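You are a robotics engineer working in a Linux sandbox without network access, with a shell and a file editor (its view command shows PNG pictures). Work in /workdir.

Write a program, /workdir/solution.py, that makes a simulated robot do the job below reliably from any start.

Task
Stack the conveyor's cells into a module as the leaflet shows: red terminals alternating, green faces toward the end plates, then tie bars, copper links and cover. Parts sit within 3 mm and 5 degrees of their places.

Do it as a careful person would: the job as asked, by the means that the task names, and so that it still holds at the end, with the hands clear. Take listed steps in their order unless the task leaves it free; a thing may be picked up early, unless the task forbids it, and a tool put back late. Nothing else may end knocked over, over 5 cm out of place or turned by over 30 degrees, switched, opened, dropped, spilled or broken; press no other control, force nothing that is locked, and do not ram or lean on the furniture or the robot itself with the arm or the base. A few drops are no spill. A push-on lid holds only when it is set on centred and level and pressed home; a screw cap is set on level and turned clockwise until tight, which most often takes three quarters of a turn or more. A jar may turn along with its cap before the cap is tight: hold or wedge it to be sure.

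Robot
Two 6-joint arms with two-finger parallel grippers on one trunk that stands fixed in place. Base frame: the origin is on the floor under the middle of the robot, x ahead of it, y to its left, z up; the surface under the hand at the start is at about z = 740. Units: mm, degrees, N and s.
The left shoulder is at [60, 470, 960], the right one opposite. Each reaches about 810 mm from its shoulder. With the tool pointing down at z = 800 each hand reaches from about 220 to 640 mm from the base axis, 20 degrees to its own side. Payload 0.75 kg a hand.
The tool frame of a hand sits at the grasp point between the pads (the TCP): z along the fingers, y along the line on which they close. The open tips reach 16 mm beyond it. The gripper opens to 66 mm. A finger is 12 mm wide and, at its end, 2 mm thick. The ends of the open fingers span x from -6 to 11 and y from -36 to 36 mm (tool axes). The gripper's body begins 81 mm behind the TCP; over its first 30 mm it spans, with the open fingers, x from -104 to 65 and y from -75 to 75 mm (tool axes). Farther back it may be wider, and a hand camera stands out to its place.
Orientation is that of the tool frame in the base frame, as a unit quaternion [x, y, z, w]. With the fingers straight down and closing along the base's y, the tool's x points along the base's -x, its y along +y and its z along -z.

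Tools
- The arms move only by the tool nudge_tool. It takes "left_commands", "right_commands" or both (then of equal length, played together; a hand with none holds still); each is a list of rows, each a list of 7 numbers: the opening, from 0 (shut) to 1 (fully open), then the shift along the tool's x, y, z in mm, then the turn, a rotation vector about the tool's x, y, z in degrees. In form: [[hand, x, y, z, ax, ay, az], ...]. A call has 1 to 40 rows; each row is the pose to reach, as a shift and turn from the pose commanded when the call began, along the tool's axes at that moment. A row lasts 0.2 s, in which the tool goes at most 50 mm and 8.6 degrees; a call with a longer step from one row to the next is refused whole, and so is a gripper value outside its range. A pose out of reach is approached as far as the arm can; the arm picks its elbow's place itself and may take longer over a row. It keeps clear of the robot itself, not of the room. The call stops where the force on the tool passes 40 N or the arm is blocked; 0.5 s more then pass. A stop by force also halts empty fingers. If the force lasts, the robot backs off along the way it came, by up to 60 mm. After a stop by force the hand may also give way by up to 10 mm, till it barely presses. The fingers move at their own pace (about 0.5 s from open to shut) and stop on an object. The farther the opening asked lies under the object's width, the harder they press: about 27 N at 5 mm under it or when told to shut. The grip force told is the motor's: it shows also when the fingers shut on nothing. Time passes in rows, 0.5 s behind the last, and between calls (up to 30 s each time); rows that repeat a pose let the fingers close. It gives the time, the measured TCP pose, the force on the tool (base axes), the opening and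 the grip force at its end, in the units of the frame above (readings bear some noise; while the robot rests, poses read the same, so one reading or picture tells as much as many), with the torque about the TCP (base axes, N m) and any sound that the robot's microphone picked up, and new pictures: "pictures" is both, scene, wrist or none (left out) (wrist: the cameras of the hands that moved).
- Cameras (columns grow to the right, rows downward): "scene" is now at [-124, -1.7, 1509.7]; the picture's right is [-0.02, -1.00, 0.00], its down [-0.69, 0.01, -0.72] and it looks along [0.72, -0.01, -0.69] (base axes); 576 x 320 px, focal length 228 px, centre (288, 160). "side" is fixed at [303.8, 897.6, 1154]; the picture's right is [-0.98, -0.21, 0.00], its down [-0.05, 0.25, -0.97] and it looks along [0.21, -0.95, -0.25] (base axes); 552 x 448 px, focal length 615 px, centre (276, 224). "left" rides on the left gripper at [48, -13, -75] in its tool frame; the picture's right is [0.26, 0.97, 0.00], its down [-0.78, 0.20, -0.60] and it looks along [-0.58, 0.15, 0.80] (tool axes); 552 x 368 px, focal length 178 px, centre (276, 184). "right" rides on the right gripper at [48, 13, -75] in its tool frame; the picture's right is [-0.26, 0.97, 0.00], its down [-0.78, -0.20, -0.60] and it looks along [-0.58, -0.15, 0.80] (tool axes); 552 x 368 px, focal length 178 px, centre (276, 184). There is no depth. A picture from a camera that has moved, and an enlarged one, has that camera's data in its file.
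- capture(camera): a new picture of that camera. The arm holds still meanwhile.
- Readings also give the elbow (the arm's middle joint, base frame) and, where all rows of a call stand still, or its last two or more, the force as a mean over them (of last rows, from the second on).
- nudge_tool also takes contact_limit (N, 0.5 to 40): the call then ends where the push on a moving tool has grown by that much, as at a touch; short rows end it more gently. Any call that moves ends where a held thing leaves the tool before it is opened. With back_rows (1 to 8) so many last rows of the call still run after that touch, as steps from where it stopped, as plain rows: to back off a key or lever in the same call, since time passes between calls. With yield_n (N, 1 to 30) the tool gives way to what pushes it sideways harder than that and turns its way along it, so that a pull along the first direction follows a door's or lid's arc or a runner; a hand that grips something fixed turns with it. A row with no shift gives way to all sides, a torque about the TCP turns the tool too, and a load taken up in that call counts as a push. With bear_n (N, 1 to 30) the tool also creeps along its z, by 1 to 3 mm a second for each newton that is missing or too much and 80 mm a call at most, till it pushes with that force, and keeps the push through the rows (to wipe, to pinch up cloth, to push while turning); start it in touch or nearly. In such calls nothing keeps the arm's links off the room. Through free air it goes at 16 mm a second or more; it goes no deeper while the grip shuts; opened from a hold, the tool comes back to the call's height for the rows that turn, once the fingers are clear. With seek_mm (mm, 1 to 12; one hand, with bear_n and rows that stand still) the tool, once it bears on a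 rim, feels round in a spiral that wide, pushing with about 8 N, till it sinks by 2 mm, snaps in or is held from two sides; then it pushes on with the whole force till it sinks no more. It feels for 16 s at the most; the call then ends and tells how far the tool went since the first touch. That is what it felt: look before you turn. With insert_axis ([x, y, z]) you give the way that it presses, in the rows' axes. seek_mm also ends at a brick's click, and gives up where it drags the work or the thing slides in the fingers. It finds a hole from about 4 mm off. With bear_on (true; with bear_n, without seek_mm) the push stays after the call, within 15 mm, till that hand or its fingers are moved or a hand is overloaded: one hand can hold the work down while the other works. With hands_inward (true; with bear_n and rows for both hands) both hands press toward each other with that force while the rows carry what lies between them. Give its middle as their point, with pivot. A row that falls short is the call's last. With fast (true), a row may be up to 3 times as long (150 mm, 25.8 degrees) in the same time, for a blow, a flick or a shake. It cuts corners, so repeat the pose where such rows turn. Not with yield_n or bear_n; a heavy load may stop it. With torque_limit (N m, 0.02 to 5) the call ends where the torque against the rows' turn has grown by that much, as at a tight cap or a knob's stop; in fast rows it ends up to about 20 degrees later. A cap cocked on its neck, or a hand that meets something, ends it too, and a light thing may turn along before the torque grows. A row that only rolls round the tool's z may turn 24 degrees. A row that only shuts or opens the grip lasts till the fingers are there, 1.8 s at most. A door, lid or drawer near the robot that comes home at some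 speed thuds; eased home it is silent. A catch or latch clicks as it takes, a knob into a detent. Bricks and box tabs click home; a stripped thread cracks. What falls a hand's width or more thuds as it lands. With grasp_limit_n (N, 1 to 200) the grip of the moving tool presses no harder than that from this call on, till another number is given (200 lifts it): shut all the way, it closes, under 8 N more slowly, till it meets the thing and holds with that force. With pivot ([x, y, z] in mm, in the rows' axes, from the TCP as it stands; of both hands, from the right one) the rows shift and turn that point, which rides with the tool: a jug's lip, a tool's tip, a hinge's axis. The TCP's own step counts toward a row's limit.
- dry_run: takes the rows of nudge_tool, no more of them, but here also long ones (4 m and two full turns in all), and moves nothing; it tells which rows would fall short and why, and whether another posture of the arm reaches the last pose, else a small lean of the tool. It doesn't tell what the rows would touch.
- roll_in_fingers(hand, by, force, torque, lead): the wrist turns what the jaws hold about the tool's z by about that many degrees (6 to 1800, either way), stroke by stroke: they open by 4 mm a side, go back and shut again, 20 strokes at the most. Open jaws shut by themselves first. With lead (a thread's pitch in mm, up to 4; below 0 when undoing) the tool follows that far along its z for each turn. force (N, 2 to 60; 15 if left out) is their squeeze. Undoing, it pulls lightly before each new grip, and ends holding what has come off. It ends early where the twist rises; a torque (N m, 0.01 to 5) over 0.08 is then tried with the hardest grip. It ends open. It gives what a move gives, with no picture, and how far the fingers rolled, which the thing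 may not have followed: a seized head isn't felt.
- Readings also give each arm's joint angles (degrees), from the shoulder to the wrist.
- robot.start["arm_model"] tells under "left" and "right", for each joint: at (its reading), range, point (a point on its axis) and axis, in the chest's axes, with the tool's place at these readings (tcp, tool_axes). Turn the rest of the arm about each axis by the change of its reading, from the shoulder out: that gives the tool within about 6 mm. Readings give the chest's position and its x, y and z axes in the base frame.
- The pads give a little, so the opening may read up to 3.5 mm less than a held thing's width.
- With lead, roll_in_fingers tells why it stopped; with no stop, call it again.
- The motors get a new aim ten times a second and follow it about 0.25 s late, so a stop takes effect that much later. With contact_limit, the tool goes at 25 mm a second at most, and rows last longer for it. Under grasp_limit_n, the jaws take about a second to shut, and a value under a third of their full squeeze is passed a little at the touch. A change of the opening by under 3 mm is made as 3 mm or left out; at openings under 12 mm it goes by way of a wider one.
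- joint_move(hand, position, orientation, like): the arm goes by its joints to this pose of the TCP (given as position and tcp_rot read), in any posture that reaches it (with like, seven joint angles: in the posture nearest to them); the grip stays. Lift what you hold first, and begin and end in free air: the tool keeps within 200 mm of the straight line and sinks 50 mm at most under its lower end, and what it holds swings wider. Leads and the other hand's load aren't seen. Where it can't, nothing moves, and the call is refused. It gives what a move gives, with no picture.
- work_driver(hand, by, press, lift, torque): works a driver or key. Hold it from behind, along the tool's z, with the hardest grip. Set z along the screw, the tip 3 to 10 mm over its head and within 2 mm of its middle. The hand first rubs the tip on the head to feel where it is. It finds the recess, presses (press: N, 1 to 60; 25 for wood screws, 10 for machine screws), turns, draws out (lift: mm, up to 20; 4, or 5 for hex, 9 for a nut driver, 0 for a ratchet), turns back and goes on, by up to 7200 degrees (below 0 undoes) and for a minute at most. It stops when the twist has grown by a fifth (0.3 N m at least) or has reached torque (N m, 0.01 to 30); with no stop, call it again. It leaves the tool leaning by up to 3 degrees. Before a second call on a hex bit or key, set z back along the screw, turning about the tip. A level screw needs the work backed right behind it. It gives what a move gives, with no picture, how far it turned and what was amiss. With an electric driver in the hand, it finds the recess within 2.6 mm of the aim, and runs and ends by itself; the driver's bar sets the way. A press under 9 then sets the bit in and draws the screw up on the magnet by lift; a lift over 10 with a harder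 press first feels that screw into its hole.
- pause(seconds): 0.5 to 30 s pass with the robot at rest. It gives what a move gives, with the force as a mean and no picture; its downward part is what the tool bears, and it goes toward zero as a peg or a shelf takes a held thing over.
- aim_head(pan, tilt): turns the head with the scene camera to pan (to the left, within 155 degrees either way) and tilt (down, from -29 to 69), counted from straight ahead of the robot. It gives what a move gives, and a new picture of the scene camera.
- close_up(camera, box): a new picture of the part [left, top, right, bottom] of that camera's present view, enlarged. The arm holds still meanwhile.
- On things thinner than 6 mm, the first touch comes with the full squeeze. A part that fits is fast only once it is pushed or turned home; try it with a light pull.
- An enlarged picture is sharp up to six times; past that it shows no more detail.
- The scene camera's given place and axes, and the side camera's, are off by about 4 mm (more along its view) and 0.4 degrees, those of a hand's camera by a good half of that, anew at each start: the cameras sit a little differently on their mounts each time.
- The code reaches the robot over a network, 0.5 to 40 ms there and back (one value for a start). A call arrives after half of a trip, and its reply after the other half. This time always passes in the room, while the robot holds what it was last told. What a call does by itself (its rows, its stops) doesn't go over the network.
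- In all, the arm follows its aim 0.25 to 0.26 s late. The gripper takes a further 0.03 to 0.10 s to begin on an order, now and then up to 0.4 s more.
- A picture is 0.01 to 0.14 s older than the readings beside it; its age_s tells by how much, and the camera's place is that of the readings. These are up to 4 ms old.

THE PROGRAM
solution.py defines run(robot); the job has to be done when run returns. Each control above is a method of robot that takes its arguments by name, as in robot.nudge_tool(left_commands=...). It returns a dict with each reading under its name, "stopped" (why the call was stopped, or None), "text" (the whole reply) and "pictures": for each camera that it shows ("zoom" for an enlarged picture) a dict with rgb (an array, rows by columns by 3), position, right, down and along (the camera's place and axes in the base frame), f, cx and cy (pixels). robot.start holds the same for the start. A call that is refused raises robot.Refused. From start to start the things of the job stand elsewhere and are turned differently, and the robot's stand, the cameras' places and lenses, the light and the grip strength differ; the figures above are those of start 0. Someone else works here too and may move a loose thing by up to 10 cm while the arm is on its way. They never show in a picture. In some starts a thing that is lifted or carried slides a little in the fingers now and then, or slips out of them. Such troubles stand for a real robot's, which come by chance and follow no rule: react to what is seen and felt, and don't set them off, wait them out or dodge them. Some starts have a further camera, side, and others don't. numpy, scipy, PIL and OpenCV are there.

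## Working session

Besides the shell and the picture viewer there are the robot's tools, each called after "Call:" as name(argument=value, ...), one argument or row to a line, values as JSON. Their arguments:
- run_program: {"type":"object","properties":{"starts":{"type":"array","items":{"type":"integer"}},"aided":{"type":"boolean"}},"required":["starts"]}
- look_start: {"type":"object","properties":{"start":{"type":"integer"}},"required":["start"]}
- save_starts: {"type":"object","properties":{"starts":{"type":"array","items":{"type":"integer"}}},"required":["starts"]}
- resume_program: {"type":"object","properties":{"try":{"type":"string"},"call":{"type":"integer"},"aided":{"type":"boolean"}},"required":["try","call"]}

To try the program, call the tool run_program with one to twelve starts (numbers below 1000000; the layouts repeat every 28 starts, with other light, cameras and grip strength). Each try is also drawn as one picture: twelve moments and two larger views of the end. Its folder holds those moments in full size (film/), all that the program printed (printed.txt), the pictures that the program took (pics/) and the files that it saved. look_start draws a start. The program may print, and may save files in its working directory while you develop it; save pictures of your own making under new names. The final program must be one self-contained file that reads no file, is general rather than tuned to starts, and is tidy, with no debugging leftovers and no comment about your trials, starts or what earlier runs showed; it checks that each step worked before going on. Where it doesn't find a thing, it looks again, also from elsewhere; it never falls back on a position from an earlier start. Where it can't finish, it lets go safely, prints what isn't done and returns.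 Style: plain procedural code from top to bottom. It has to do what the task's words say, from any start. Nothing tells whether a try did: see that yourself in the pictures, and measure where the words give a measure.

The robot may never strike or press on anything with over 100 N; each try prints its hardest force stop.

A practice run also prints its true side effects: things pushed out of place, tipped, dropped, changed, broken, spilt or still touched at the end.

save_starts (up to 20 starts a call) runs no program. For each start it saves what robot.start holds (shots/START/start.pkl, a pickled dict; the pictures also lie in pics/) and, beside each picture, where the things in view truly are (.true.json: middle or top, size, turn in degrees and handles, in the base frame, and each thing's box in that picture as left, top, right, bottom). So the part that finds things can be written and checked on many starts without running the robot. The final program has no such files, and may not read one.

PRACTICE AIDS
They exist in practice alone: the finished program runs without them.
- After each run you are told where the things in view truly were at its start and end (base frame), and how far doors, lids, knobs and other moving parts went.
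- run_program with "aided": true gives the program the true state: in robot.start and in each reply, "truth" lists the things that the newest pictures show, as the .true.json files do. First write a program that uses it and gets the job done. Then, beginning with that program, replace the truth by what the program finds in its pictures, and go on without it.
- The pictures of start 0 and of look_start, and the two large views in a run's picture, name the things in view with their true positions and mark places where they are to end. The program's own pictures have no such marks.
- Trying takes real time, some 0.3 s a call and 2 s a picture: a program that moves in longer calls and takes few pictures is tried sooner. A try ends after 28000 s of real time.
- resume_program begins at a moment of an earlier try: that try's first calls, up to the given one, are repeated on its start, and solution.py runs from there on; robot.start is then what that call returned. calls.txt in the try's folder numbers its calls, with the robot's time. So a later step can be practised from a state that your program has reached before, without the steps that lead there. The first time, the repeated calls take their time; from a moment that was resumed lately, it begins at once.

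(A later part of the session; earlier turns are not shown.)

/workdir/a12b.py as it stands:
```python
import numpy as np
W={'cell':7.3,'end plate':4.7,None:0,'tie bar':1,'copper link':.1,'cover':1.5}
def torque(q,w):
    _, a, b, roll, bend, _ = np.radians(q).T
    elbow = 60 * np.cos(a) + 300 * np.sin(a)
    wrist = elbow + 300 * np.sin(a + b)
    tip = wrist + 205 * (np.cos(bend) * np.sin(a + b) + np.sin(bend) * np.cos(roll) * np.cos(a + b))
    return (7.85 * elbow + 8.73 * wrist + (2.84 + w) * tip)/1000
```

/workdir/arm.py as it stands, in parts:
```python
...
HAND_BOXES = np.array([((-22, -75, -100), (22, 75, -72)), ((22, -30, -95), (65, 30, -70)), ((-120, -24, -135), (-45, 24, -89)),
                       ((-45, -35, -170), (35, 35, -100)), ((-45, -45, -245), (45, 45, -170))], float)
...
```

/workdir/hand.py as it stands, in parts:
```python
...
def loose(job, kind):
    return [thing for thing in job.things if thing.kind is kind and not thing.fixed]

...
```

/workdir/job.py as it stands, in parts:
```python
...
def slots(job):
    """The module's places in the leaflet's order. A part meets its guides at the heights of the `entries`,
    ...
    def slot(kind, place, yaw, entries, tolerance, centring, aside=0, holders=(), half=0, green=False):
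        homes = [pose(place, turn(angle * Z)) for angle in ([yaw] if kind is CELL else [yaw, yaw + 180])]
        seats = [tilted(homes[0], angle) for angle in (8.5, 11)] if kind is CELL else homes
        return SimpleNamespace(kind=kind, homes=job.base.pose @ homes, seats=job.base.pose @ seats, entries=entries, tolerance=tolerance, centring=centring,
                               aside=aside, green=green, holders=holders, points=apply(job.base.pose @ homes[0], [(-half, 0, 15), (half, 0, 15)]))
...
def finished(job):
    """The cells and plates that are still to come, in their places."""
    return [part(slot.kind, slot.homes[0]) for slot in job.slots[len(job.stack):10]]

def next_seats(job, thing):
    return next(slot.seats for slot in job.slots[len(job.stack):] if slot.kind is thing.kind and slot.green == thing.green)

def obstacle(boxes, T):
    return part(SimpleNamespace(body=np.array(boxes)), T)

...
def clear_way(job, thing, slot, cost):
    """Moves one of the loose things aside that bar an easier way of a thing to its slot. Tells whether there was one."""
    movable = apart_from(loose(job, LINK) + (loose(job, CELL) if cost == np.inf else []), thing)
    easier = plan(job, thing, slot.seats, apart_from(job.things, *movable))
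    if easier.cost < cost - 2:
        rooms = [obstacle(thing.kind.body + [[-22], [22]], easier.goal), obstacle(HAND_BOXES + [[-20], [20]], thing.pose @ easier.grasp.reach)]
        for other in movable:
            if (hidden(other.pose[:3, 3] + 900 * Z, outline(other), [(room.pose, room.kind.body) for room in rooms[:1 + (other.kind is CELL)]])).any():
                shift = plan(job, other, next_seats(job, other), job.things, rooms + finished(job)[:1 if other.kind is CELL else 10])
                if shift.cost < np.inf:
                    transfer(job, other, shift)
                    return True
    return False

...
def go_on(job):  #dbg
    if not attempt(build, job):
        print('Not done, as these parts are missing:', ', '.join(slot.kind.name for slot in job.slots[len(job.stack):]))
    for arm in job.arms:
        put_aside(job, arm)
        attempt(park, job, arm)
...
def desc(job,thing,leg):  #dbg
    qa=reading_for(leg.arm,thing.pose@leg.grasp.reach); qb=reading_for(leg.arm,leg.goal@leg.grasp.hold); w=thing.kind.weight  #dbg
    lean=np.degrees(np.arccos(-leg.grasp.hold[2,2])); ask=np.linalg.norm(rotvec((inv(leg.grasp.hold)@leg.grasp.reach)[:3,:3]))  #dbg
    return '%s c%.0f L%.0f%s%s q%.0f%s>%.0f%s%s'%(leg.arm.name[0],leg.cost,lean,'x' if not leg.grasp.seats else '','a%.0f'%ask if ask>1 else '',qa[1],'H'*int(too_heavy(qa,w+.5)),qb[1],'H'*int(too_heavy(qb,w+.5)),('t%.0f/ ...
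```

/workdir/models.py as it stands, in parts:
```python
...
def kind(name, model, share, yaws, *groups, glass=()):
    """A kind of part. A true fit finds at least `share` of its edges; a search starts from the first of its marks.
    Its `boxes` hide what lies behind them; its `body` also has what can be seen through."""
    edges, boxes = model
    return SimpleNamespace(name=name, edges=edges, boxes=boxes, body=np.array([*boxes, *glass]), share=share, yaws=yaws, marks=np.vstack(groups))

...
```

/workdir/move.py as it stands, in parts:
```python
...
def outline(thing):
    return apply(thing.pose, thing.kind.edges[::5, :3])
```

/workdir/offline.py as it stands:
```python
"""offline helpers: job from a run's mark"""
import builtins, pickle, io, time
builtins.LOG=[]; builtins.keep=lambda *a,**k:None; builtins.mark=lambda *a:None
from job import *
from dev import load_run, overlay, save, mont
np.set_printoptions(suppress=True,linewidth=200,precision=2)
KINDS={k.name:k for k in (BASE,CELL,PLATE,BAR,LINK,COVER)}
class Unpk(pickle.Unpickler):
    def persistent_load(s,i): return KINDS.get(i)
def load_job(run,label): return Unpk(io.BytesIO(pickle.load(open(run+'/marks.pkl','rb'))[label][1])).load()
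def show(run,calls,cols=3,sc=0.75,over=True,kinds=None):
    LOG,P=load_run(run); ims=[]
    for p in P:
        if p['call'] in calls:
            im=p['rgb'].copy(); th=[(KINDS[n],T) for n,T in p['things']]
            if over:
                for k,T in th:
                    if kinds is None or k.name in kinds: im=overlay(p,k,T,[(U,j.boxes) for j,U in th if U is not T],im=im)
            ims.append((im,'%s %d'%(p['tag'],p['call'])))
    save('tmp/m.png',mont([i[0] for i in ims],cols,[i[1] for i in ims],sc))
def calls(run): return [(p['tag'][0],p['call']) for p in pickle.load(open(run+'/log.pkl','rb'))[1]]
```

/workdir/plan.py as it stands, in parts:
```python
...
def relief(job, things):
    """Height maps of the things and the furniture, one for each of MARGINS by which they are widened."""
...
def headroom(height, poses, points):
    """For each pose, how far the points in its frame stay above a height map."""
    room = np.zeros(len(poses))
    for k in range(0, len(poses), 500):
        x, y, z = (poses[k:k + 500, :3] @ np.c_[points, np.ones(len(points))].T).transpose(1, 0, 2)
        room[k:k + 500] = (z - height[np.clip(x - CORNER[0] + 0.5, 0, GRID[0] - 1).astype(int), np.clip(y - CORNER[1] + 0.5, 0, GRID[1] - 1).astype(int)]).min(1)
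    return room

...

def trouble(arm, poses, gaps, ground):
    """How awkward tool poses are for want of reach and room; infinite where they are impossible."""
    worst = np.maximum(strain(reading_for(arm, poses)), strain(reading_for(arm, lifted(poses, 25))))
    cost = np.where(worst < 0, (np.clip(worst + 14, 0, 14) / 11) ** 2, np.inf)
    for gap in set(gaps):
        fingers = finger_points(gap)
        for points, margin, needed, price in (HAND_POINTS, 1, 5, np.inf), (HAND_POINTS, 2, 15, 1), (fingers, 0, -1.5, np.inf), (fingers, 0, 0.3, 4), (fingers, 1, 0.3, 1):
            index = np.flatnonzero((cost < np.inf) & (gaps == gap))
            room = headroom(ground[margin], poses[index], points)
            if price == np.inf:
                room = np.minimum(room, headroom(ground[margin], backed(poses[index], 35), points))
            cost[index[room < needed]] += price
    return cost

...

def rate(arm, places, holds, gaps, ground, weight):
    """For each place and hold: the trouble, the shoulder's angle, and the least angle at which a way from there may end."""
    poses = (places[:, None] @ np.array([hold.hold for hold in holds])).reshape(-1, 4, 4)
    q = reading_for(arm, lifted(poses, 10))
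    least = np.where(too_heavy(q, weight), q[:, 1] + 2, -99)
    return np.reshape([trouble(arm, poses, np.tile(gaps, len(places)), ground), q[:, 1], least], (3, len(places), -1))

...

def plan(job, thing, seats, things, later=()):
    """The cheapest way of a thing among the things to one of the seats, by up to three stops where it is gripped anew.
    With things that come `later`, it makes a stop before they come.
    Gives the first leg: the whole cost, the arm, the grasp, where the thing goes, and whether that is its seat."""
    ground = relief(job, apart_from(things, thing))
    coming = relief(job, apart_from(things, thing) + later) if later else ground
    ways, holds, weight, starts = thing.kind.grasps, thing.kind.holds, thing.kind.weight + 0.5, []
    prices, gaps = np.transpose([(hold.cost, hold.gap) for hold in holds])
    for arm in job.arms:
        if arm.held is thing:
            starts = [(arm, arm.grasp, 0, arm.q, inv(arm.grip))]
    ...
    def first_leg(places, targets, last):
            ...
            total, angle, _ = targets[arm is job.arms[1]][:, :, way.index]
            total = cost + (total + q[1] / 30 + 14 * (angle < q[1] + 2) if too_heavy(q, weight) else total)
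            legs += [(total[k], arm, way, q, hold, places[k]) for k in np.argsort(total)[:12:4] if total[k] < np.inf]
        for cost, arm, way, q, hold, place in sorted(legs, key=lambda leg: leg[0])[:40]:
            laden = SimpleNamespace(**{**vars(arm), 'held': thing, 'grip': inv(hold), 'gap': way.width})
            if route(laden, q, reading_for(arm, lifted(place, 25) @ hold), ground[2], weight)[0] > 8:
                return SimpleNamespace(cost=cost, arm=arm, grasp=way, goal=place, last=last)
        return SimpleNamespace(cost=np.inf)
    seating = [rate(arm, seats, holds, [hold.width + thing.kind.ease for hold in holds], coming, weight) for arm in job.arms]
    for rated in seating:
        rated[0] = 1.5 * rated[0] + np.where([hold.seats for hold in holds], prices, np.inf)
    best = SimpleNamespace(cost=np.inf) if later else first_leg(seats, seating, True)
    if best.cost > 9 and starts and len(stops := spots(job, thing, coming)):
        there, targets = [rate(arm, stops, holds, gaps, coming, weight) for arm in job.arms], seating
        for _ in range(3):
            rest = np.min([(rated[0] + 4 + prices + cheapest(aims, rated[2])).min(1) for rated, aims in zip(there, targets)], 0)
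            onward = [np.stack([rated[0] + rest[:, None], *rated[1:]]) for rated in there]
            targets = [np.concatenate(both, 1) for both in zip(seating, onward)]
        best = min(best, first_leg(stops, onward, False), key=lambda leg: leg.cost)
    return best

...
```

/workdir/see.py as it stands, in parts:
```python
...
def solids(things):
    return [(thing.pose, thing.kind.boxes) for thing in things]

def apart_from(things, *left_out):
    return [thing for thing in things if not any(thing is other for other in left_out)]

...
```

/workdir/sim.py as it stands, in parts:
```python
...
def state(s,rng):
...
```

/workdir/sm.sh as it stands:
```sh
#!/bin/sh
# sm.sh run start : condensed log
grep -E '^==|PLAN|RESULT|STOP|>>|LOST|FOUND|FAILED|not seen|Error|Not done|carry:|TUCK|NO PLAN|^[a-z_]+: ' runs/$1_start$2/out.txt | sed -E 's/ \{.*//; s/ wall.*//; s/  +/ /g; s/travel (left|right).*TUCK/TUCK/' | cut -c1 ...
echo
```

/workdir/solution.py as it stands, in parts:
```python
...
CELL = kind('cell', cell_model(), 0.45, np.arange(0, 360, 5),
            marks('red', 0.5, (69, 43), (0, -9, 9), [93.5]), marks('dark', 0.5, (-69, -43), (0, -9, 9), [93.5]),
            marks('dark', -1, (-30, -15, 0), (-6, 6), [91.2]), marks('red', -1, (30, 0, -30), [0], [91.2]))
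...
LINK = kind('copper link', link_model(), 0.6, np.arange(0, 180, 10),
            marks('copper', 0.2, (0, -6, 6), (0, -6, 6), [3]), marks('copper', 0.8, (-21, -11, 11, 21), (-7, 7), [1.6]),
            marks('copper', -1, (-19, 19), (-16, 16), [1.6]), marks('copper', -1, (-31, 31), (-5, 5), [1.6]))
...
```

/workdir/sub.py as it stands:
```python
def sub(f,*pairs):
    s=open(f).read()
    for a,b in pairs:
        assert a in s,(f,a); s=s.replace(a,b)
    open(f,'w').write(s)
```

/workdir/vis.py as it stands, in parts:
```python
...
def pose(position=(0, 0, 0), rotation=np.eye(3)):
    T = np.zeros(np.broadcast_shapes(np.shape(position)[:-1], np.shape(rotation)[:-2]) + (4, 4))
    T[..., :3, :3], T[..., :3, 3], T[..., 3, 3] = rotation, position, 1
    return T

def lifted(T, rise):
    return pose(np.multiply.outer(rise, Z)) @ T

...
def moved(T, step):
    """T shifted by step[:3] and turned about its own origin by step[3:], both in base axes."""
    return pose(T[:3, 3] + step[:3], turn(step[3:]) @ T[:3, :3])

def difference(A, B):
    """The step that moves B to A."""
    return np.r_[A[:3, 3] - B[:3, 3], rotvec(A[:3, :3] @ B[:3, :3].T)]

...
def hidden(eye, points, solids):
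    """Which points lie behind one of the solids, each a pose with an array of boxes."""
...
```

```bash
cd /workdir && python3 - <<'E'
from sub import sub
sub('plan.py',
('''def trouble(arm, poses, gaps, ground):
    """How awkward tool poses are for want of reach and room; infinite where they are impossible."""''',
'''def trouble(arm, poses, gaps, ground, rise=25):
    """How awkward tool poses, and a rise from them, are for want of reach and room; infinite where they are impossible."""'''),
("lifted(poses, 25))))","lifted(poses, rise))))"),
("def rate(arm, places, holds, gaps, ground, weight):","def rate(arm, places, holds, gaps, ground, weight, rise=25):"),
("np.tile(gaps, len(places)), ground), q","np.tile(gaps, len(places)), ground, rise), q"),
("def plan(job, thing, seats, things, later=()):","def plan(job, thing, slot, things, later=()):"),
("among the things to one of the seats, by","among the things to a slot, by"),
("    seating = [rate(arm, seats, holds, [hold.width + thing.kind.ease for hold in holds], coming, weight) for arm in job.arms]",
 "    eased = [hold.width + thing.kind.ease for hold in holds]\n    seating = [rate(arm, slot.seats, holds, eased, coming, weight, max(25, *slot.entries)) for arm in job.arms]"),
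("first_leg(seats, seating, True)","first_leg(slot.seats, seating, True)"))
s=open('job.py').read().replace('slot.seats,','slot,').replace('next_seats','next_slot').replace('return next(slot.seats for slot','return next(slot for slot'); open('job.py','w').write(s)
sub('job.py',
('''        rooms = [obstacle(thing.kind.body + [[-22], [22]], easier.goal), obstacle(HAND_BOXES + [[-20], [20]], thing.pose @ easier.grasp.reach)]
''','''        rooms = [obstacle(thing.kind.body + [[-22], [22]], moved(easier.goal, share * difference(thing.pose, easier.goal))) for share in np.linspace(0, 1, 8)]
        rooms.append(obstacle(HAND_BOXES + [[-20], [20]], thing.pose @ easier.grasp.reach))
'''),
('''            if (hidden(other.pose[:3, 3] + 900 * Z, outline(other), [(room.pose, room.kind.body) for room in rooms[:1 + (other.kind is CELL)]])).any():
                shift = plan(job, other, next_slot(job, other), job.things, rooms + finished(job)[:1 if other.kind is CELL else 10])
''','''            needed, later = (rooms, []) if other.kind is CELL else (rooms[:1], finished(job))
            if hidden(other.pose[:3, 3] + 900 * Z, outline(other), solids(needed)).any():
                shift = plan(job, other, next_slot(job, other), job.things, needed + later)
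'''),
("SimpleNamespace(body=np.array(boxes))","SimpleNamespace(body=np.array(boxes), boxes=np.array(boxes))"))
E
grep -n "slot.seats\|plan(" job.py | cut -c1-160
export OMP_NUM_THREADS=1 OPENBLAS_NUM_THREADS=1; (python3 sim.py 12 12:1 12:2 4 > tmp/o1.txt &  python3 sim.py 12:3 12:4 26 16 > tmp/o2.txt; wait); cut -c1-500 tmp/o1.txt tmp/o2.txt
```

```text
55:        leg = plan(job, arm.held, next_slot(job, arm.held), job.things, [job.base])
76:    easier = plan(job, thing, slot, apart_from(job.things, *movable))
83:                shift = plan(job, other, next_slot(job, other), job.things, needed + later)
96:                waiting = plan(job, thing, slot, apart_from(job.things, *loose(job, CELL)) + stack).cost
97:                leg = plan(job, thing, slot, job.things, stack + [front]) if waiting > 9 and not job.lost else None
108:            choices.append((thing, plan(job, thing, slot, job.things)))
** 12 18s 7 legs 17 calls 293 <K:r c9 L15x q25>34(-171,-538,0)> NO PLAN cell [599.35  18.83 790.  ] | <K:r c9 L15x q25>34(-171,-538,0)> Not done, as these parts are missing: cell, cell, 
** 12:1 36s 20 legs 34 calls 588 C:l c34 L60a11 q56H>64H(-173,62,0) | V:r c40 L45xa40 q65>32(-92,-418,0)
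** 12:2 29s 20 legs 34 calls 621 C:l c27 L45a14 q53H>61H(-173,92,0) | V:r c40 L45xa40 q65>32(-92,-418,0)
** 4 34s 20 legs 27 calls 532 K:r c28 L8 q45>40(87,-491,0) | K:l c22 L23a10 q63>34(-153,139,0) | P:l c36 L60xa10 q51H>56H(-133,-41,0)
** 12:3 33s 20 legs 34 calls 583 C:l c27 L45a14 q53H>61H(-173,92,0) | K:r c22 L45a10 q32>38(-131,-508,0) | V:r c50 L53xa40 q64>37(-92,-418,0)
** 12:4 20s 7 legs 17 calls 305 P:r c20 L52a20 q53H>57(-11,-477,0) | <K:r c9 L15x q26>30(-151,-478,0)> NO PLAN cell [599.35  18.83 790.  ] | <K:r c9 L15x q26>30(-151,-478,0)> Not done, as these parts are missing: cell, cell, 
** 26 22s 20 legs 31 calls 605 P:r c33 L52xa20 q57H>62H(107,-201,0) | C:l c20 L38a11 q53H>56H(-153,99,0)
** 16 17s 20 legs 31 calls 616 
```

```bash
cd /workdir && cat > a21.py <<'E'
from sim import *
job=state('12',np.random.default_rng(12))
with contextlib.redirect_stdout(io.StringIO()): J.go_on(job)
thing=[t for t in loose(job,CELL) if not t.green][0]; other=[t for t in loose(job,CELL) if t.green][0]; slot=job.slots[7]
easier = plan(job, thing, slot, apart_from(job.things, other,*loose(job,LINK)))
print(J.desc(job,thing,easier))
rooms = [obstacle(thing.kind.body + [[-22], [22]], moved(easier.goal, share * difference(thing.pose, easier.goal))) for share in np.linspace(0, 1, 8)]
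rooms.append(obstacle(HAND_BOXES + [[-20], [20]], thing.pose @ easier.grasp.reach))
print(hidden(other.pose[:3, 3] + 900 * Z, outline(other), solids(rooms)).any())
for r in (rooms,rooms[-1:],rooms[3:],rooms[1:]):
    s=plan(job,other,next_slot(job,other),job.things,r); print(s.cost<np.inf and J.desc(job,other,s))
e=plan(job, thing, slot, apart_from(job.things, other)); print(e.cost)
e=plan(job, thing, slot, apart_from(job.things, *loose(job,LINK))); print(e.cost)
E
python3 a21.py
```

```text
l c31 L45a22 q53H>63H(-173,92,0)
True
False
l c14 L0a5 q41H>47H(-123,307,50)
False
False
30.653289839389792
inf
```

```bash
cd /workdir && python3 - <<'E'
from sub import sub
sub('plan.py',
("def plan(job, thing, slot, things, later=()):","def plan(job, thing, slot, things, later=(), shunned=()):"),
("With things that come `later`, it makes a stop before they come.","With things that come `later`, it makes a stop before they come, which keeps out of what is `shunned`."),
("        best = min(best, first_leg(stops, onward, False), key=lambda leg: leg.cost)\n",
"""        free = headroom(relief(job, list(shunned))[0], stops, thing.kind.edges[::10, :3]) > -60
        best = min(best, first_leg(stops[free], [rated[:, free] for rated in onward], False), key=lambda leg: leg.cost)
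"""))
sub('job.py',
('''            needed, later = (rooms, []) if other.kind is CELL else (rooms[:1], finished(job))
''','''            needed, later = (rooms, [job.base]) if other.kind is CELL else (rooms[:1], finished(job))
'''),("job.things, needed + later)","job.things, later, needed)"))
E
export OMP_NUM_THREADS=1 OPENBLAS_NUM_THREADS=1; (python3 sim.py 12 12:1 12:2  > tmp/o1.txt &  python3 sim.py 12:3 12:4 4 > tmp/o2.txt; wait); cut -c1-500 tmp/o1.txt tmp/o2.txt
```

```text
** 12 36s 20 legs 35 calls 613 C:l c31 L45a22 q53H>63H(-173,92,0) | V:r c40 L45xa40 q64>32(-92,-418,0)
** 12:1 35s 20 legs 34 calls 584 C:l c34 L60a11 q56H>64H(-173,62,0) | V:r c40 L45xa40 q65>32(-92,-418,0)
** 12:2 27s 20 legs 34 calls 621 C:l c27 L45a14 q53H>61H(-173,92,0) | V:r c40 L45xa40 q65>32(-92,-418,0)
** 12:3 35s 20 legs 34 calls 583 C:l c27 L45a14 q53H>61H(-173,92,0) | K:r c22 L45a10 q32>38(-131,-508,0) | V:r c50 L53xa40 q64>37(-92,-418,0)
** 12:4 35s 20 legs 35 calls 628 P:r c20 L52a20 q53H>57(-11,-477,0) | C:l c28 L45a21 q54H>63H(-173,92,0) | V:r c50 L53xa40 q64>36(-92,-418,0)
** 4 22s 20 legs 26 calls 510 P:l c36 L60xa10 q51H>56H(-133,-41,0)
```

```bash
cd /workdir && ./mk && python3 lint.py 2>&1 | tail -5; cp vis.py models.py arm.py see.py move.py plan.py hand.py find.py job.py bak8/
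```

```text
undefined ROBOT in keep
undefined ROBOT in run
unused []
unused local persistent_id {'s'}
unused local persistent_load {'s'}
```

Call:
run_program(
  starts=[32,39,7,6],
)

```text
start 32: the program ran to its end; ended at 1020 s after 573 calls; force stops 0; side effects: none; picture: runs/030_start32/film.png
truly, at the start (base frame, mm): green-faced short cell middle [333.0, 267.0, 842.0], turned -180.0 degrees; short cell middle [405.0, 267.0, 842.0], turned -180.0 degrees; short cell middle [477.0, 267.0, 842.0], turned -180.0 degrees; short cell middle [549.0, 267.0, 842.0], turned -180.0 degrees; short cell middle [333.0, 433.0, 842.0], turned -180.0 degrees; short cell middle [405.0, 433.0, 842.0], turned -180.0 degrees; short cell middle [549.0, 433.0, 842.0], turned -180.0 degrees; green-faced short cell middle [477.0, 433.0, 842.0], turned -180.0 degrees; eared end plate middle [664.0, -132.0, 802.0], turned 8.0 degrees; tie bar middle [404.0, -341.0, 745.0], turned -85.0 degrees; eared end plate middle [643.0, 83.0, 802.0], turned -4.0 degrees; tie bar middle [473.0, -335.0, 745.0], turned -82.0 degrees; copper link middle [287.0, -246.0, 745.0], turned 93.0 degrees; copper link middle [318.0, -388.0, 745.0], turned -42.0 degrees; copper link middle [408.0, -579.0, 745.0], turned -176.0 degrees; copper link middle [296.0, -50.0, 745.0], turned -77.0 degrees
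truly, at the end (base frame, mm): green-faced short cell middle [454.0, -135.0, 816.0], turned -90.0 degrees; short cell middle [454.0, -108.0, 816.0], turned 90.0 degrees; short cell middle [454.0, -82.0, 816.0], turned -90.0 degrees; short cell middle [453.0, -53.0, 816.0], turned 90.0 degrees; short cell middle [454.0, -27.0, 816.0], turned -90.0 degrees; short cell middle [453.0, 0.0, 816.0], turned 90.0 degrees; short cell middle [453.0, 27.0, 816.0], turned -90.0 degrees; green-faced short cell middle [454.0, 53.0, 816.0], turned 90.0 degrees; eared end plate middle [453.0, -157.0, 826.0], turned 90.0 degrees; tie bar middle [479.0, -40.0, 861.0], turned 90.0 degrees; eared end plate middle [453.0, 77.0, 826.0], turned 90.0 degrees; tie bar middle [426.0, -41.0, 861.0], turned 90.0 degrees; copper link middle [287.0, -246.0, 745.0], turned 93.0 degrees; copper link middle [318.0, -388.0, 745.0], turned -42.0 degrees; copper link middle [408.0, -579.0, 745.0], turned -176.0 degrees; copper link middle [509.0, 40.0, 864.0], turned -93.0 degrees

start 39: the program ran to its end; ended at 2266 s after 910 calls; force stops 0; side effects: none; picture: runs/030_start39/film.png
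truly, at the start (base frame, mm): green-faced short cell middle [333.0, 117.0, 842.0], turned -180.0 degrees; short cell middle [405.0, 117.0, 842.0], turned -180.0 degrees; short cell middle [477.0, 117.0, 842.0], turned -180.0 degrees; short cell middle [549.0, 117.0, 842.0], turned -180.0 degrees; short cell middle [333.0, 283.0, 842.0], turned -180.0 degrees; short cell middle [405.0, 283.0, 842.0], turned -180.0 degrees; short cell middle [549.0, 283.0, 842.0], turned -180.0 degrees; green-faced short cell middle [477.0, 283.0, 842.0], turned -180.0 degrees; eared end plate middle [637.0, -291.0, 802.0], turned -25.0 degrees; tie bar middle [402.0, -621.0, 745.0], turned 87.0 degrees; eared end plate middle [621.0, -85.0, 802.0], turned 27.0 degrees; tie bar middle [479.0, -534.0, 745.0], turned -91.0 degrees; copper link middle [310.0, -467.0, 745.0], turned -83.0 degrees; copper link middle [275.0, -156.0, 745.0], turned 63.0 degrees; copper link middle [333.0, -630.0, 745.0], turned -122.0 degrees; copper link middle [330.0, -699.0, 745.0], turned 144.0 degrees
truly, at the end (base frame, mm): green-faced short cell middle [453.0, -284.0, 816.0], turned -90.0 degrees; short cell middle [452.0, -258.0, 816.0], turned 90.0 degrees; short cell middle [444.0, -231.0, 830.0], turned -90.0 degrees; short cell middle [441.0, -197.0, 831.0], turned -92.0 degrees; short cell middle [333.0, 283.0, 842.0], turned -180.0 degrees; short cell middle [405.0, 283.0, 842.0], turned -180.0 degrees; short cell middle [549.0, 283.0, 842.0], turned -180.0 degrees; green-faced short cell middle [477.0, 283.0, 842.0], turned -180.0 degrees; eared end plate middle [453.0, -306.0, 826.0], turned -90.0 degrees; tie bar middle [402.0, -621.0, 745.0], turned 87.0 degrees; eared end plate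 middle [500.0, -134.0, 785.0], turned 18.0 degrees; tie bar middle [479.0, -534.0, 745.0], turned -91.0 degrees; copper link middle [310.0, -467.0, 745.0], turned -83.0 degrees; copper link middle [273.0, -719.0, 745.0], turned 90.0 degrees; copper link middle [333.0, -630.0, 745.0], turned -122.0 degrees; copper link middle [330.0, -699.0, 745.0], turned 144.0 degrees

start 7: the program ran to its end; ended at 1137 s after 649 calls; force stops 0; side effects: none; picture: runs/030_start7/film.png
truly, at the start (base frame, mm): green-faced short cell middle [333.0, 217.0, 842.0], turned -180.0 degrees; short cell middle [405.0, 217.0, 842.0], turned -180.0 degrees; short cell middle [477.0, 217.0, 842.0], turned -180.0 degrees; short cell middle [549.0, 217.0, 842.0], turned -180.0 degrees; short cell middle [333.0, 383.0, 842.0], turned -180.0 degrees; short cell middle [405.0, 383.0, 842.0], turned -180.0 degrees; short cell middle [549.0, 383.0, 842.0], turned -180.0 degrees; green-faced short cell middle [477.0, 383.0, 842.0], turned -180.0 degrees; eared end plate middle [613.0, -184.0, 802.0], turned -6.0 degrees; tie bar middle [358.0, -398.0, 745.0], turned -90.0 degrees; eared end plate middle [611.0, 41.0, 802.0], turned 27.0 degrees; tie bar middle [403.0, -446.0, 745.0], turned -90.0 degrees; copper link middle [266.0, -337.0, 745.0], turned 92.0 degrees; copper link middle [294.0, -123.0, 745.0], turned -114.0 degrees; copper link middle [297.0, -230.0, 745.0], turned 95.0 degrees; copper link middle [320.0, -512.0, 745.0], turned 90.0 degrees
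truly, at the end (base frame, mm): green-faced short cell middle [453.0, -185.0, 816.0], turned -90.0 degrees; short cell middle [452.0, -158.0, 816.0], turned 90.0 degrees; short cell middle [454.0, -131.0, 816.0], turned -90.0 degrees; short cell middle [453.0, -105.0, 816.0], turned 90.0 degrees; short cell middle [453.0, -78.0, 816.0], turned -90.0 degrees; short cell middle [453.0, -51.0, 816.0], turned 90.0 degrees; short cell middle [454.0, -24.0, 816.0], turned -90.0 degrees; green-faced short cell middle [452.0, 3.0, 816.0], turned 90.0 degrees; eared end plate middle [454.0, -207.0, 826.0], turned -90.0 degrees; tie bar middle [480.0, -91.0, 862.0], turned 90.0 degrees; eared end plate middle [452.0, 27.0, 826.0], turned 90.0 degrees; tie bar middle [428.0, -91.0, 862.0], turned -90.0 degrees; copper link middle [266.0, -337.0, 745.0], turned 92.0 degrees; copper link middle [339.0, -580.0, 745.0], turned 150.0 degrees; copper link middle [509.0, -10.0, 864.0], turned 93.0 degrees; copper link middle [320.0, -512.0, 745.0], turned 90.0 degrees

start 6: the program ran to its end; ended at 1644 s after 991 calls; force stops 1, the hardest at 41 N; side effects: none; picture: runs/030_start6/film.png
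truly, at the start (base frame, mm): green-faced short cell middle [333.0, 217.0, 842.0], turned -180.0 degrees; short cell middle [405.0, 217.0, 842.0], turned -180.0 degrees; short cell middle [477.0, 217.0, 842.0], turned -180.0 degrees; short cell middle [549.0, 217.0, 842.0], turned -180.0 degrees; short cell middle [333.0, 383.0, 842.0], turned -180.0 degrees; short cell middle [405.0, 383.0, 842.0], turned -180.0 degrees; short cell middle [549.0, 383.0, 842.0], turned -180.0 degrees; green-faced short cell middle [477.0, 383.0, 842.0], turned -180.0 degrees; eared end plate middle [667.0, -129.0, 802.0], turned 0.0 degrees; tie bar middle [399.0, -389.0, 745.0], turned -86.0 degrees; eared end plate middle [601.0, -31.0, 802.0], turned 12.0 degrees; tie bar middle [448.0, -402.0, 745.0], turned -87.0 degrees; copper link middle [295.0, -239.0, 745.0], turned -73.0 degrees; copper link middle [305.0, -92.0, 745.0], turned 117.0 degrees; copper link middle [323.0, -411.0, 745.0], turned -76.0 degrees; copper link middle [282.0, -488.0, 745.0], turned -83.0 degrees
truly, at the end (base frame, mm): green-faced short cell middle [453.0, -185.0, 816.0], turned -90.0 degrees; short cell middle [454.0, -158.0, 816.0], turned 90.0 degrees; short cell middle [454.0, -132.0, 816.0], turned -90.0 degrees; short cell middle [453.0, -105.0, 816.0], turned 90.0 degrees; short cell middle [454.0, -79.0, 816.0], turned -90.0 degrees; short cell middle [454.0, -52.0, 816.0], turned 90.0 degrees; short cell middle [453.0, -25.0, 816.0], turned -90.0 degrees; green-faced short cell middle [454.0, 2.0, 816.0], turned 90.0 degrees; eared end plate middle [454.0, 27.0, 826.0], turned -90.0 degrees; tie bar middle [479.0, -91.0, 861.0], turned 90.0 degrees; eared end plate middle [454.0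, -207.0, 826.0], turned -90.0 degrees; tie bar middle [428.0, -90.0, 861.0], turned -90.0 degrees; copper link middle [509.0, -118.0, 864.0], turned -89.0 degrees; copper link middle [510.0, -64.0, 864.0], turned -90.0 degrees; copper link middle [510.0, -171.0, 864.0], turned -91.0 degrees; copper link middle [398.0, -38.0, 864.0], turned -89.0 degrees
```

Call:
run_program(
  starts=[20,22,12,2],
)

```text
start 20: the program ran to its end; ended at 1714 s after 1072 calls; force stops 1, the hardest at 40 N; side effects: none; picture: runs/031_start20/film.png
truly, at the start (base frame, mm): green-faced short cell middle [333.0, 67.0, 842.0], turned -180.0 degrees; short cell middle [405.0, 67.0, 842.0], turned -180.0 degrees; short cell middle [477.0, 67.0, 842.0], turned -180.0 degrees; short cell middle [549.0, 67.0, 842.0], turned -180.0 degrees; short cell middle [333.0, 233.0, 842.0], turned -180.0 degrees; short cell middle [405.0, 233.0, 842.0], turned -180.0 degrees; short cell middle [549.0, 233.0, 842.0], turned -180.0 degrees; green-faced short cell middle [477.0, 233.0, 842.0], turned -180.0 degrees; eared end plate middle [594.0, -326.0, 802.0], turned -8.0 degrees; tie bar middle [403.0, -546.0, 745.0], turned -94.0 degrees; eared end plate middle [678.0, -221.0, 802.0], turned 20.0 degrees; tie bar middle [459.0, -570.0, 745.0], turned -90.0 degrees; copper link middle [296.0, -422.0, 745.0], turned 52.0 degrees; copper link middle [659.0, -429.0, 745.0], turned -170.0 degrees; copper link middle [387.0, -752.0, 745.0], turned -109.0 degrees; copper link middle [327.0, -571.0, 745.0], turned 69.0 degrees
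truly, at the end (base frame, mm): green-faced short cell middle [452.0, -335.0, 816.0], turned -90.0 degrees; short cell middle [453.0, -308.0, 816.0], turned 90.0 degrees; short cell middle [453.0, -282.0, 816.0], turned -90.0 degrees; short cell middle [454.0, -255.0, 816.0], turned 90.0 degrees; short cell middle [453.0, -229.0, 816.0], turned -90.0 degrees; short cell middle [452.0, -202.0, 816.0], turned 89.0 degrees; short cell middle [453.0, -174.0, 816.0], turned -90.0 degrees; green-faced short cell middle [453.0, -147.0, 816.0], turned 90.0 degrees; eared end plate middle [452.0, -357.0, 826.0], turned -90.0 degrees; tie bar middle [479.0, -240.0, 861.0], turned -91.0 degrees; eared end plate middle [454.0, -123.0, 826.0], turned -90.0 degrees; tie bar middle [428.0, -239.0, 861.0], turned -90.0 degrees; copper link middle [509.0, -216.0, 864.0], turned 92.0 degrees; copper link middle [397.0, -187.0, 864.0], turned -90.0 degrees; copper link middle [397.0, -295.0, 864.0], turned -89.0 degrees; copper link middle [509.0, -321.0, 864.0], turned 88.0 degrees

start 22: the program ran to its end; ended at 1585 s after 939 calls; force stops 0; side effects: none; picture: runs/031_start22/film.png
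truly, at the start (base frame, mm): green-faced short cell middle [383.0, 67.0, 842.0], turned -180.0 degrees; short cell middle [455.0, 67.0, 842.0], turned -180.0 degrees; short cell middle [527.0, 67.0, 842.0], turned -180.0 degrees; short cell middle [599.0, 67.0, 842.0], turned -180.0 degrees; short cell middle [382.0, 275.0, 842.0], turned 1.0 degrees; short cell middle [455.0, 233.0, 842.0], turned -180.0 degrees; short cell middle [599.0, 233.0, 842.0], turned -180.0 degrees; green-faced short cell middle [527.0, 233.0, 842.0], turned -180.0 degrees; eared end plate middle [645.0, -329.0, 802.0], turned -5.0 degrees; tie bar middle [457.0, -549.0, 745.0], turned -90.0 degrees; eared end plate middle [666.0, -142.0, 802.0], turned 18.0 degrees; tie bar middle [497.0, -593.0, 745.0], turned -86.0 degrees; copper link middle [411.0, -528.0, 745.0], turned 68.0 degrees; copper link middle [348.0, -331.0, 745.0], turned 51.0 degrees; copper link middle [344.0, -565.0, 745.0], turned -75.0 degrees; copper link middle [374.0, -631.0, 745.0], turned -136.0 degrees
truly, at the end (base frame, mm): green-faced short cell middle [503.0, -334.0, 816.0], turned -90.0 degrees; short cell middle [504.0, -308.0, 816.0], turned 90.0 degrees; short cell middle [503.0, -281.0, 816.0], turned -90.0 degrees; short cell middle [503.0, -175.0, 816.0], turned -90.0 degrees; short cell middle [503.0, -228.0, 816.0], turned -90.0 degrees; short cell middle [503.0, -255.0, 816.0], turned 90.0 degrees; short cell middle [503.0, -202.0, 816.0], turned 90.0 degrees; green-faced short cell middle [504.0, -147.0, 816.0], turned 90.0 degrees; eared end plate middle [503.0, -357.0, 826.0], turned -90.0 degrees; tie bar middle [529.0, -239.0, 861.0], turned -90.0 degrees; eared end plate middle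 [504.0, -123.0, 826.0], turned -90.0 degrees; tie bar middle [478.0, -239.0, 861.0], turned -90.0 degrees; copper link middle [559.0, -321.0, 864.0], turned 90.0 degrees; copper link middle [560.0, -160.0, 864.0], turned 89.0 degrees; copper link middle [448.0, -188.0, 864.0], turned -91.0 degrees; copper link middle [447.0, -241.0, 864.0], turned -89.0 degrees

start 12: the program ran to its end; ended at 1597 s after 972 calls; force stops 0; side effects: none; picture: runs/031_start12/film.png
truly, at the start (base frame, mm): green-faced short cell middle [383.0, 17.0, 842.0], turned -180.0 degrees; short cell middle [455.0, 17.0, 842.0], turned -180.0 degrees; short cell middle [527.0, 17.0, 842.0], turned -180.0 degrees; short cell middle [599.0, 17.0, 842.0], turned -180.0 degrees; short cell middle [383.0, 183.0, 842.0], turned -180.0 degrees; short cell middle [455.0, 183.0, 842.0], turned -180.0 degrees; short cell middle [599.0, 183.0, 842.0], turned -180.0 degrees; green-faced short cell middle [527.0, 183.0, 842.0], turned -180.0 degrees; eared end plate middle [661.0, -400.0, 802.0], turned 17.0 degrees; tie bar middle [435.0, -624.0, 745.0], turned -91.0 degrees; eared end plate middle [668.0, -153.0, 802.0], turned -16.0 degrees; tie bar middle [556.0, -592.0, 745.0], turned -79.0 degrees; copper link middle [352.0, -266.0, 745.0], turned -117.0 degrees; copper link middle [370.0, -508.0, 745.0], turned 114.0 degrees; copper link middle [321.0, -723.0, 745.0], turned -66.0 degrees; copper link middle [351.0, -830.0, 745.0], turned -57.0 degrees
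truly, at the end (base frame, mm): green-faced short cell middle [503.0, -385.0, 816.0], turned -90.0 degrees; short cell middle [503.0, -358.0, 816.0], turned 90.0 degrees; short cell middle [503.0, -251.0, 816.0], turned 90.0 degrees; short cell middle [504.0, -224.0, 816.0], turned -90.0 degrees; short cell middle [503.0, -332.0, 816.0], turned -90.0 degrees; short cell middle [503.0, -305.0, 816.0], turned 90.0 degrees; short cell middle [504.0, -278.0, 816.0], turned -90.0 degrees; green-faced short cell middle [504.0, -197.0, 816.0], turned 90.0 degrees; eared end plate middle [502.0, -407.0, 826.0], turned -90.0 degrees; tie bar middle [529.0, -290.0, 861.0], turned -90.0 degrees; eared end plate middle [504.0, -173.0, 826.0], turned 90.0 degrees; tie bar middle [478.0, -289.0, 861.0], turned -90.0 degrees; copper link middle [560.0, -211.0, 864.0], turned 89.0 degrees; copper link middle [559.0, -318.0, 864.0], turned 90.0 degrees; copper link middle [448.0, -291.0, 864.0], turned -91.0 degrees; copper link middle [560.0, -263.0, 864.0], turned -89.0 degrees

start 2: the program ran to its end; ended at 1422 s after 879 calls; force stops 0; side effects: none; picture: runs/031_start2/film.png
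truly, at the start (base frame, mm): green-faced short cell middle [333.0, 17.0, 842.0], turned -180.0 degrees; short cell middle [405.0, 17.0, 842.0], turned -180.0 degrees; short cell middle [477.0, 17.0, 842.0], turned -180.0 degrees; short cell middle [549.0, 17.0, 842.0], turned -180.0 degrees; short cell middle [333.0, 183.0, 842.0], turned -180.0 degrees; short cell middle [405.0, 183.0, 842.0], turned -180.0 degrees; short cell middle [549.0, 183.0, 842.0], turned -180.0 degrees; green-faced short cell middle [477.0, 183.0, 842.0], turned -180.0 degrees; eared end plate middle [598.0, -389.0, 802.0], turned 0.0 degrees; tie bar middle [407.0, -607.0, 745.0], turned -93.0 degrees; eared end plate middle [656.0, -202.0, 802.0], turned -22.0 degrees; tie bar middle [464.0, -617.0, 745.0], turned -88.0 degrees; copper link middle [288.0, -340.0, 745.0], turned -76.0 degrees; copper link middle [362.0, -591.0, 745.0], turned -97.0 degrees; copper link middle [290.0, -795.0, 745.0], turned 111.0 degrees; copper link middle [311.0, -553.0, 745.0], turned 80.0 degrees
truly, at the end (base frame, mm): green-faced short cell middle [453.0, -385.0, 816.0], turned -90.0 degrees; short cell middle [453.0, -358.0, 816.0], turned 90.0 degrees; short cell middle [453.0, -332.0, 816.0], turned -90.0 degrees; short cell middle [452.0, -225.0, 816.0], turned -90.0 degrees; short cell middle [453.0, -305.0, 816.0], turned 90.0 degrees; short cell middle [453.0, -279.0, 816.0], turned -90.0 degrees; short cell middle [453.0, -252.0, 816.0], turned 90.0 degrees; green-faced short cell middle [453.0, -197.0, 816.0], turned 90.0 degrees; eared end plate middle [453.0, -407.0, 826.0], turned -90.0 degrees; tie bar middle [479.0, -291.0, 861.0], turned -90.0 degrees; eared end plate middle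 [453.0, -173.0, 826.0], turned 90.0 degrees; tie bar middle [427.0, -290.0, 861.0], turned -90.0 degrees; copper link middle [510.0, -211.0, 864.0], turned -92.0 degrees; copper link middle [508.0, -372.0, 864.0], turned -91.0 degrees; copper link middle [290.0, -795.0, 745.0], turned 111.0 degrees; copper link middle [510.0, -265.0, 864.0], turned 90.0 degrees
```

```bash
cd /workdir; for s in 32 39 7 6; do echo "#### $s"; ./sm.sh 030 $s 560 | sed -E 's/\{view_from: the viewpoint is out of reach\}//g'; done
```

```text
#### 32

start 0:
seen 9:
s0 44: r c13 L52x q50H>53(71,-491,0); r c4 L8 q34>30; R 0.94 [ 0.34 -0.2 -0.06];
s1 90:
p 90: l c10 L15 q2>51H(-30,19,24); r c8 L8a5 q46H>54Ht11/43; R 0.92 [ 0.86 0.13 -0.08];
s2 145: l c11 L45 q37>61Ht11/39; R 0.87 [ 0.75 0.07 -0.02];
s3 174: l c8 L30 q23>56Ht11/44; R 0.88 [ 0.6 -1.06 -0.05];
s4 210: l c7 L15 q45H>55Ht11/41; R 0.82 [ 0.14 1.52 -0.37];
s5 245: l c6 L15 q-4>49Ht11/54; R 0.87 [ 0.41 1.31 -0.4 ];
s6 284: l c6 L8 q8>50Ht8/51; R 0.82 [-0.08 0.59 -0.4 ];
s7 306: l c4 L8 q31>42Ht11/65; R 0.87 [-0.16 0.06 -0.4 ];
s8 333: l c4 L8 q19>47Ht11/56; R 0.87 [ 1.3 -0.85 -0.24];
s9 375: r c13 L15 q50>52(-170,109,0); r c15 L8 q36>41(91,-521,0); l c43 L53xa20 q48H>54H(-150,-41,0); { TUCK} l c6 L30 q39>33; R 0.93 [ 0.72 -0.27 -0.08];
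s10 463: r c5 L15 q30>49; R 0.91 [0.58 1.38 0.11];
s11 516: r c4 L8 q37>44; R 0.92 [-0.58 0.6 -0.05];
s12 539: l c8 L23 q52>51; R 0.61 [-4.54 -0.66 0.06]; {carry: the copper link is off its place} {FAILED} {NO PLAN copper link [506.41 35.53 859.31]} {build: no copper link could be put in its place} {Not done, as these parts are missing: copper link, copper link, copper link, copper link, copper link, copper }
end 573:

#### 39

start 0:
seen 9: 
s0 40: r c9 L45 q44>8; R 0.93 [ 0.11 -0.05 0.06];
s1 66: r c30 L38x q50H>10(-92,-232,0);
    >> 75 nudge_tool stopped in row 7 (right hand): the held thing left the tool; the commanded pose is now the m
 {STOP [613.35 -78.1 893.99] [34.96 49.36 50.96 -4.87 45.56 10.31] 0.0} {carry: the part has slipped out of the fingers} {FAILED} {LOST end plate [619.5 -74.69 767.75]} {FOUND end plate [617.7 -76.62 740. ] 0.85 [ -1.8 -1.93 -27.75 0.39 -0.91 0.26]} r c30 L37xa10 q51H>-1(-92,-202,0); { TUCK} {carry: there is no free way for the hand} {FAILED} { TUCK} r c9 L8 q37>-0(-171,-473,0);
    >> 113 nudge_tool heard: thud | stopped in row 7 (right hand): the held thing left the tool; the commanded po
 {STOP [ 444.74 -160.25 1029. ] [ 39.13 33.12 47.27 -3.44 105.69 -52.27] 0.0} {carry: the part has slipped out of the fingers} {FAILED} {LOST end plate [ 445.53 -160.89 913.23]}      
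p 190: r c9 L8x q29>26(-170,-533,0); l c10 L15 q17>51H(-153,98,0); r c6 L8 q33>25t11/95; R 0.9 [-0.22 0.12 0.12];
s2 244: l c9 L15 q26>51H(-153,98,0); r c4 L8 q33>36t11/76; R 0.86 [-0.21 -0.01 0.13];
s3 398: l c10 L15 q36H>51H(-153,98,0); r c4 L8 q33>31t11/86; {carry: as the cell lies in the fingers, its seat is out of reach} {FAILED} {set_down: there is no free way for the hand} {LOST cell [ 460.7 -220.03 785.52]}       l c11 L15a5 q46H>51H(-153,98,0);
    >> 578 nudge_tool stopped in row 3 (left hand): the held thing left the tool; the commanded pose is now the m
 {STOP [538.37 115.47 938.22] [ 35.26 46.09 42.75 6.04 78.12 123.79] 0.0} {carry: the part has slipped out of the fingers} {FAILED} {LOST cell [546.99 113.33 843.59]} {FOUND cell [544.48 125.36 790. ] 0.61 [ -2.51 12.03 -53.59 -0.53 5.02 0.79]}       l c11 L23a5 q43H>46H(-153,98,0); r c4 L8 q33>31t11/86;
    >> 679 nudge_tool stopped in row 6 (right hand): the held thing left the tool; the commanded pose is now the 
 {STOP [298.25 -82.55 861.32] [ 58.07 30.17 85.14 -1.72 72.27 -31.05] 0.0} {carry: the part has slipped out of the fingers} {FAILED} {LOST cell [299. -83.5 768.92]} {FOUND cell [297.43 -85.57 740. ] 0.84 [ -1.57 -2.08 -28.92 -0.38 0.46 0.15]}       r c4 L8 q25>39Ht11/71; {carry: as the cell lies in the fing
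end 910:

#### 7

start 0:
seen 9:
s0 42: r c11 L45x q40>27(31,-193,0); r c4 L8 q23>32; R 0.93 [0.76 0.14 0.07];
s1 99: r c10 L8 q37>22(-108,-493,0);
p 114: l c10 L8 q8>40H(-150,76,0); r c7 L8 q36H>43Ht11/63; R 0.88 [ 0.21 -0.24 -0.07];
s2 161: l c9 L8 q23>49H(-170,76,0); r c5 L15 q31>35Ht11/79; R 0.83 [-0.96 -0.91 -0.12];
s3 241: l c9 L8 q33>40H(-150,76,0); r c5 L23 q30>36Ht11/79; R 0.84 [ 0.2 -0.75 -0.61];
s4 298: l c10 L8 q41H>49H(-170,76,0); r c6 L8 q44H>48Ht11/55; R 0.85 [-0.06 -1.15 -0.57];
s5 356: l c7 L23 q-3>57Ht11/40; R 0.8 [-0.05 -0.91 -0.47];
s6 385: l c5 L15 q12>53Ht11/46; R 0.82 [-0.16 -1.75 0.06];
s7 407: l c4 L8 q31>51Ht11/48; R 0.84 [ 0.63 -1.26 -0.31];
s8 444: l c4 L8 q21>45Ht11/59; R 0.8 [-0.79 -1.12 -0.04];
s9 501: r c11 L23 q21>30(12,-433,0); l c34 L53a10 q49H>57H(-169,-134,0); r c7 L30 q24>53H; R 0.94 [-0.74 -0. 0.05];
s10 563: r c4 L8 q20>43; R 0.92 [ 0.44 -0.01 0.13];
s11 601: r c4 L8 q24>44; R 0.9 [ 0.9 -0.93 0.18];
s12 624: r c8 L30 q32>51; R 0.63 [-5.74 1.21 2.01]; {carry: the copper link is off its place} {FAILED} {NO PLAN copper link [495.23 -1.22 859.31]} {build: no copper link could be put in its place} {Not done, as these parts are missing: copper link, copper link, copper link, copper link, copper link, copper }
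end 649:

#### 6

start 0:
seen 9:
s0 44: r c11 L8 q40>21(-131,-275,0); r c13 L45x q54H>60H(-153,55,0); r c4 L8 q31>33;
    >> 119 nudge_tool stopped in row 3 (right hand): the force on the tool passed its limit at 41 N (the readings
 {STOP [ 446.81 -200.17 893.73] [34.63 32.22 75.39 1.16 80.41 35.28] 7.7} {carry: stopped in row 3 (right hand): the force on the tool passed its limit at 41 N (the readings are from af} {FAILED} r c4 L8 q24>25; R 0.92 [ 0.56 0.09 -0.28];
s1 195:
p 195: l c10 L8 q9>43H(-173,55,0); r c6 L8 q32>44Ht11/61; R 0.93 [-0.33 -0.68 0.12];
s2 252: l c9 L8 q18>43H(-173,55,0); r c4 L8 q32>39Ht11/71; R 0.9 [ 0.59 -0.41 -0.1 ];
s3 317: l c9 L8 q29>43H(-173,55,0); r c5 L8 q32>54Ht11/42; R 0.92 [ 0.33 -1.21 0.38];
s4 367: l c10 L8 q42H>49H(-173,25,0); r c4 L8 q28>49Ht11/53; R 0.91 [-0.43 -2.04 0.07];
s5 427: l c6 L30 q-1>55Ht11/45; R 0.85 [ 0.56 -0.6 0.91];
s6 467: l c5 L23 q15>51Ht11/51; R 0.87 [ 0.61 -1.2 0.32];
s7 505: l c5 L15 q33>48Ht11/54; R 0.86 [ 0.54 -1.71 0.47];
s8 554: l c4 L8 q22>47Ht11/56; R 0.84 [ 0.78 -1.47 0.31];
s9 634: r c11 L30 q51>30(-172,-215,0); r c27 L60a20 q60H>63H(188,-153,0); r c12 L30x q41H>46(-173,55,0); l c5 L15 q36>48H; R 0.92 [ 0.69 0.28 -0.11];
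s10 708: r c4 L8 q26>44; R 0.93 [-0.51 -1.54 -0.32];
s11 734: r c4 L8 q31>45; R 0.91 [ 0.62 0.38 -0.44];
s12 771: r c8 L30 q30>53; R 0.62 [-0.23 -0.85 -0.48];
s13 795: r c7 L23 q28>47; R 0.72 [ 0.87 -0.36 0.52];
s14 820: r c7 L8 q22>46; R 0.87 [-0.43 -0.3 0.44];
s15 848: r c6 L8 q17>39; R 0.87 [ 0.23 -0.83 -1.38];
s16 878: r c7 L15 q15>36; R 0.89 [ 0.63 -0.92 0.18];
s17 902: r c6 L8 q20>32; R 0.86 [ 0.65 -0.4 -2.19];
s18 931: r c6 L8 q30>32; R 0.82 [ 0.41 -0.48 0.75];
s19 954: r c4 L8 q45>38; {LOST cover [ 584.22 -495.32 740. ]} {carry: the cover is no longer there} {FAILED} {FOUND cover [ 684.6 -499.8 740. ] 0.87 [100.37 -4.48 0. 0. 0. 1.06]} r c9 L15a11 q64>35; R 0.68 [ 0.96 0.12 -0.83];
end 991:
```

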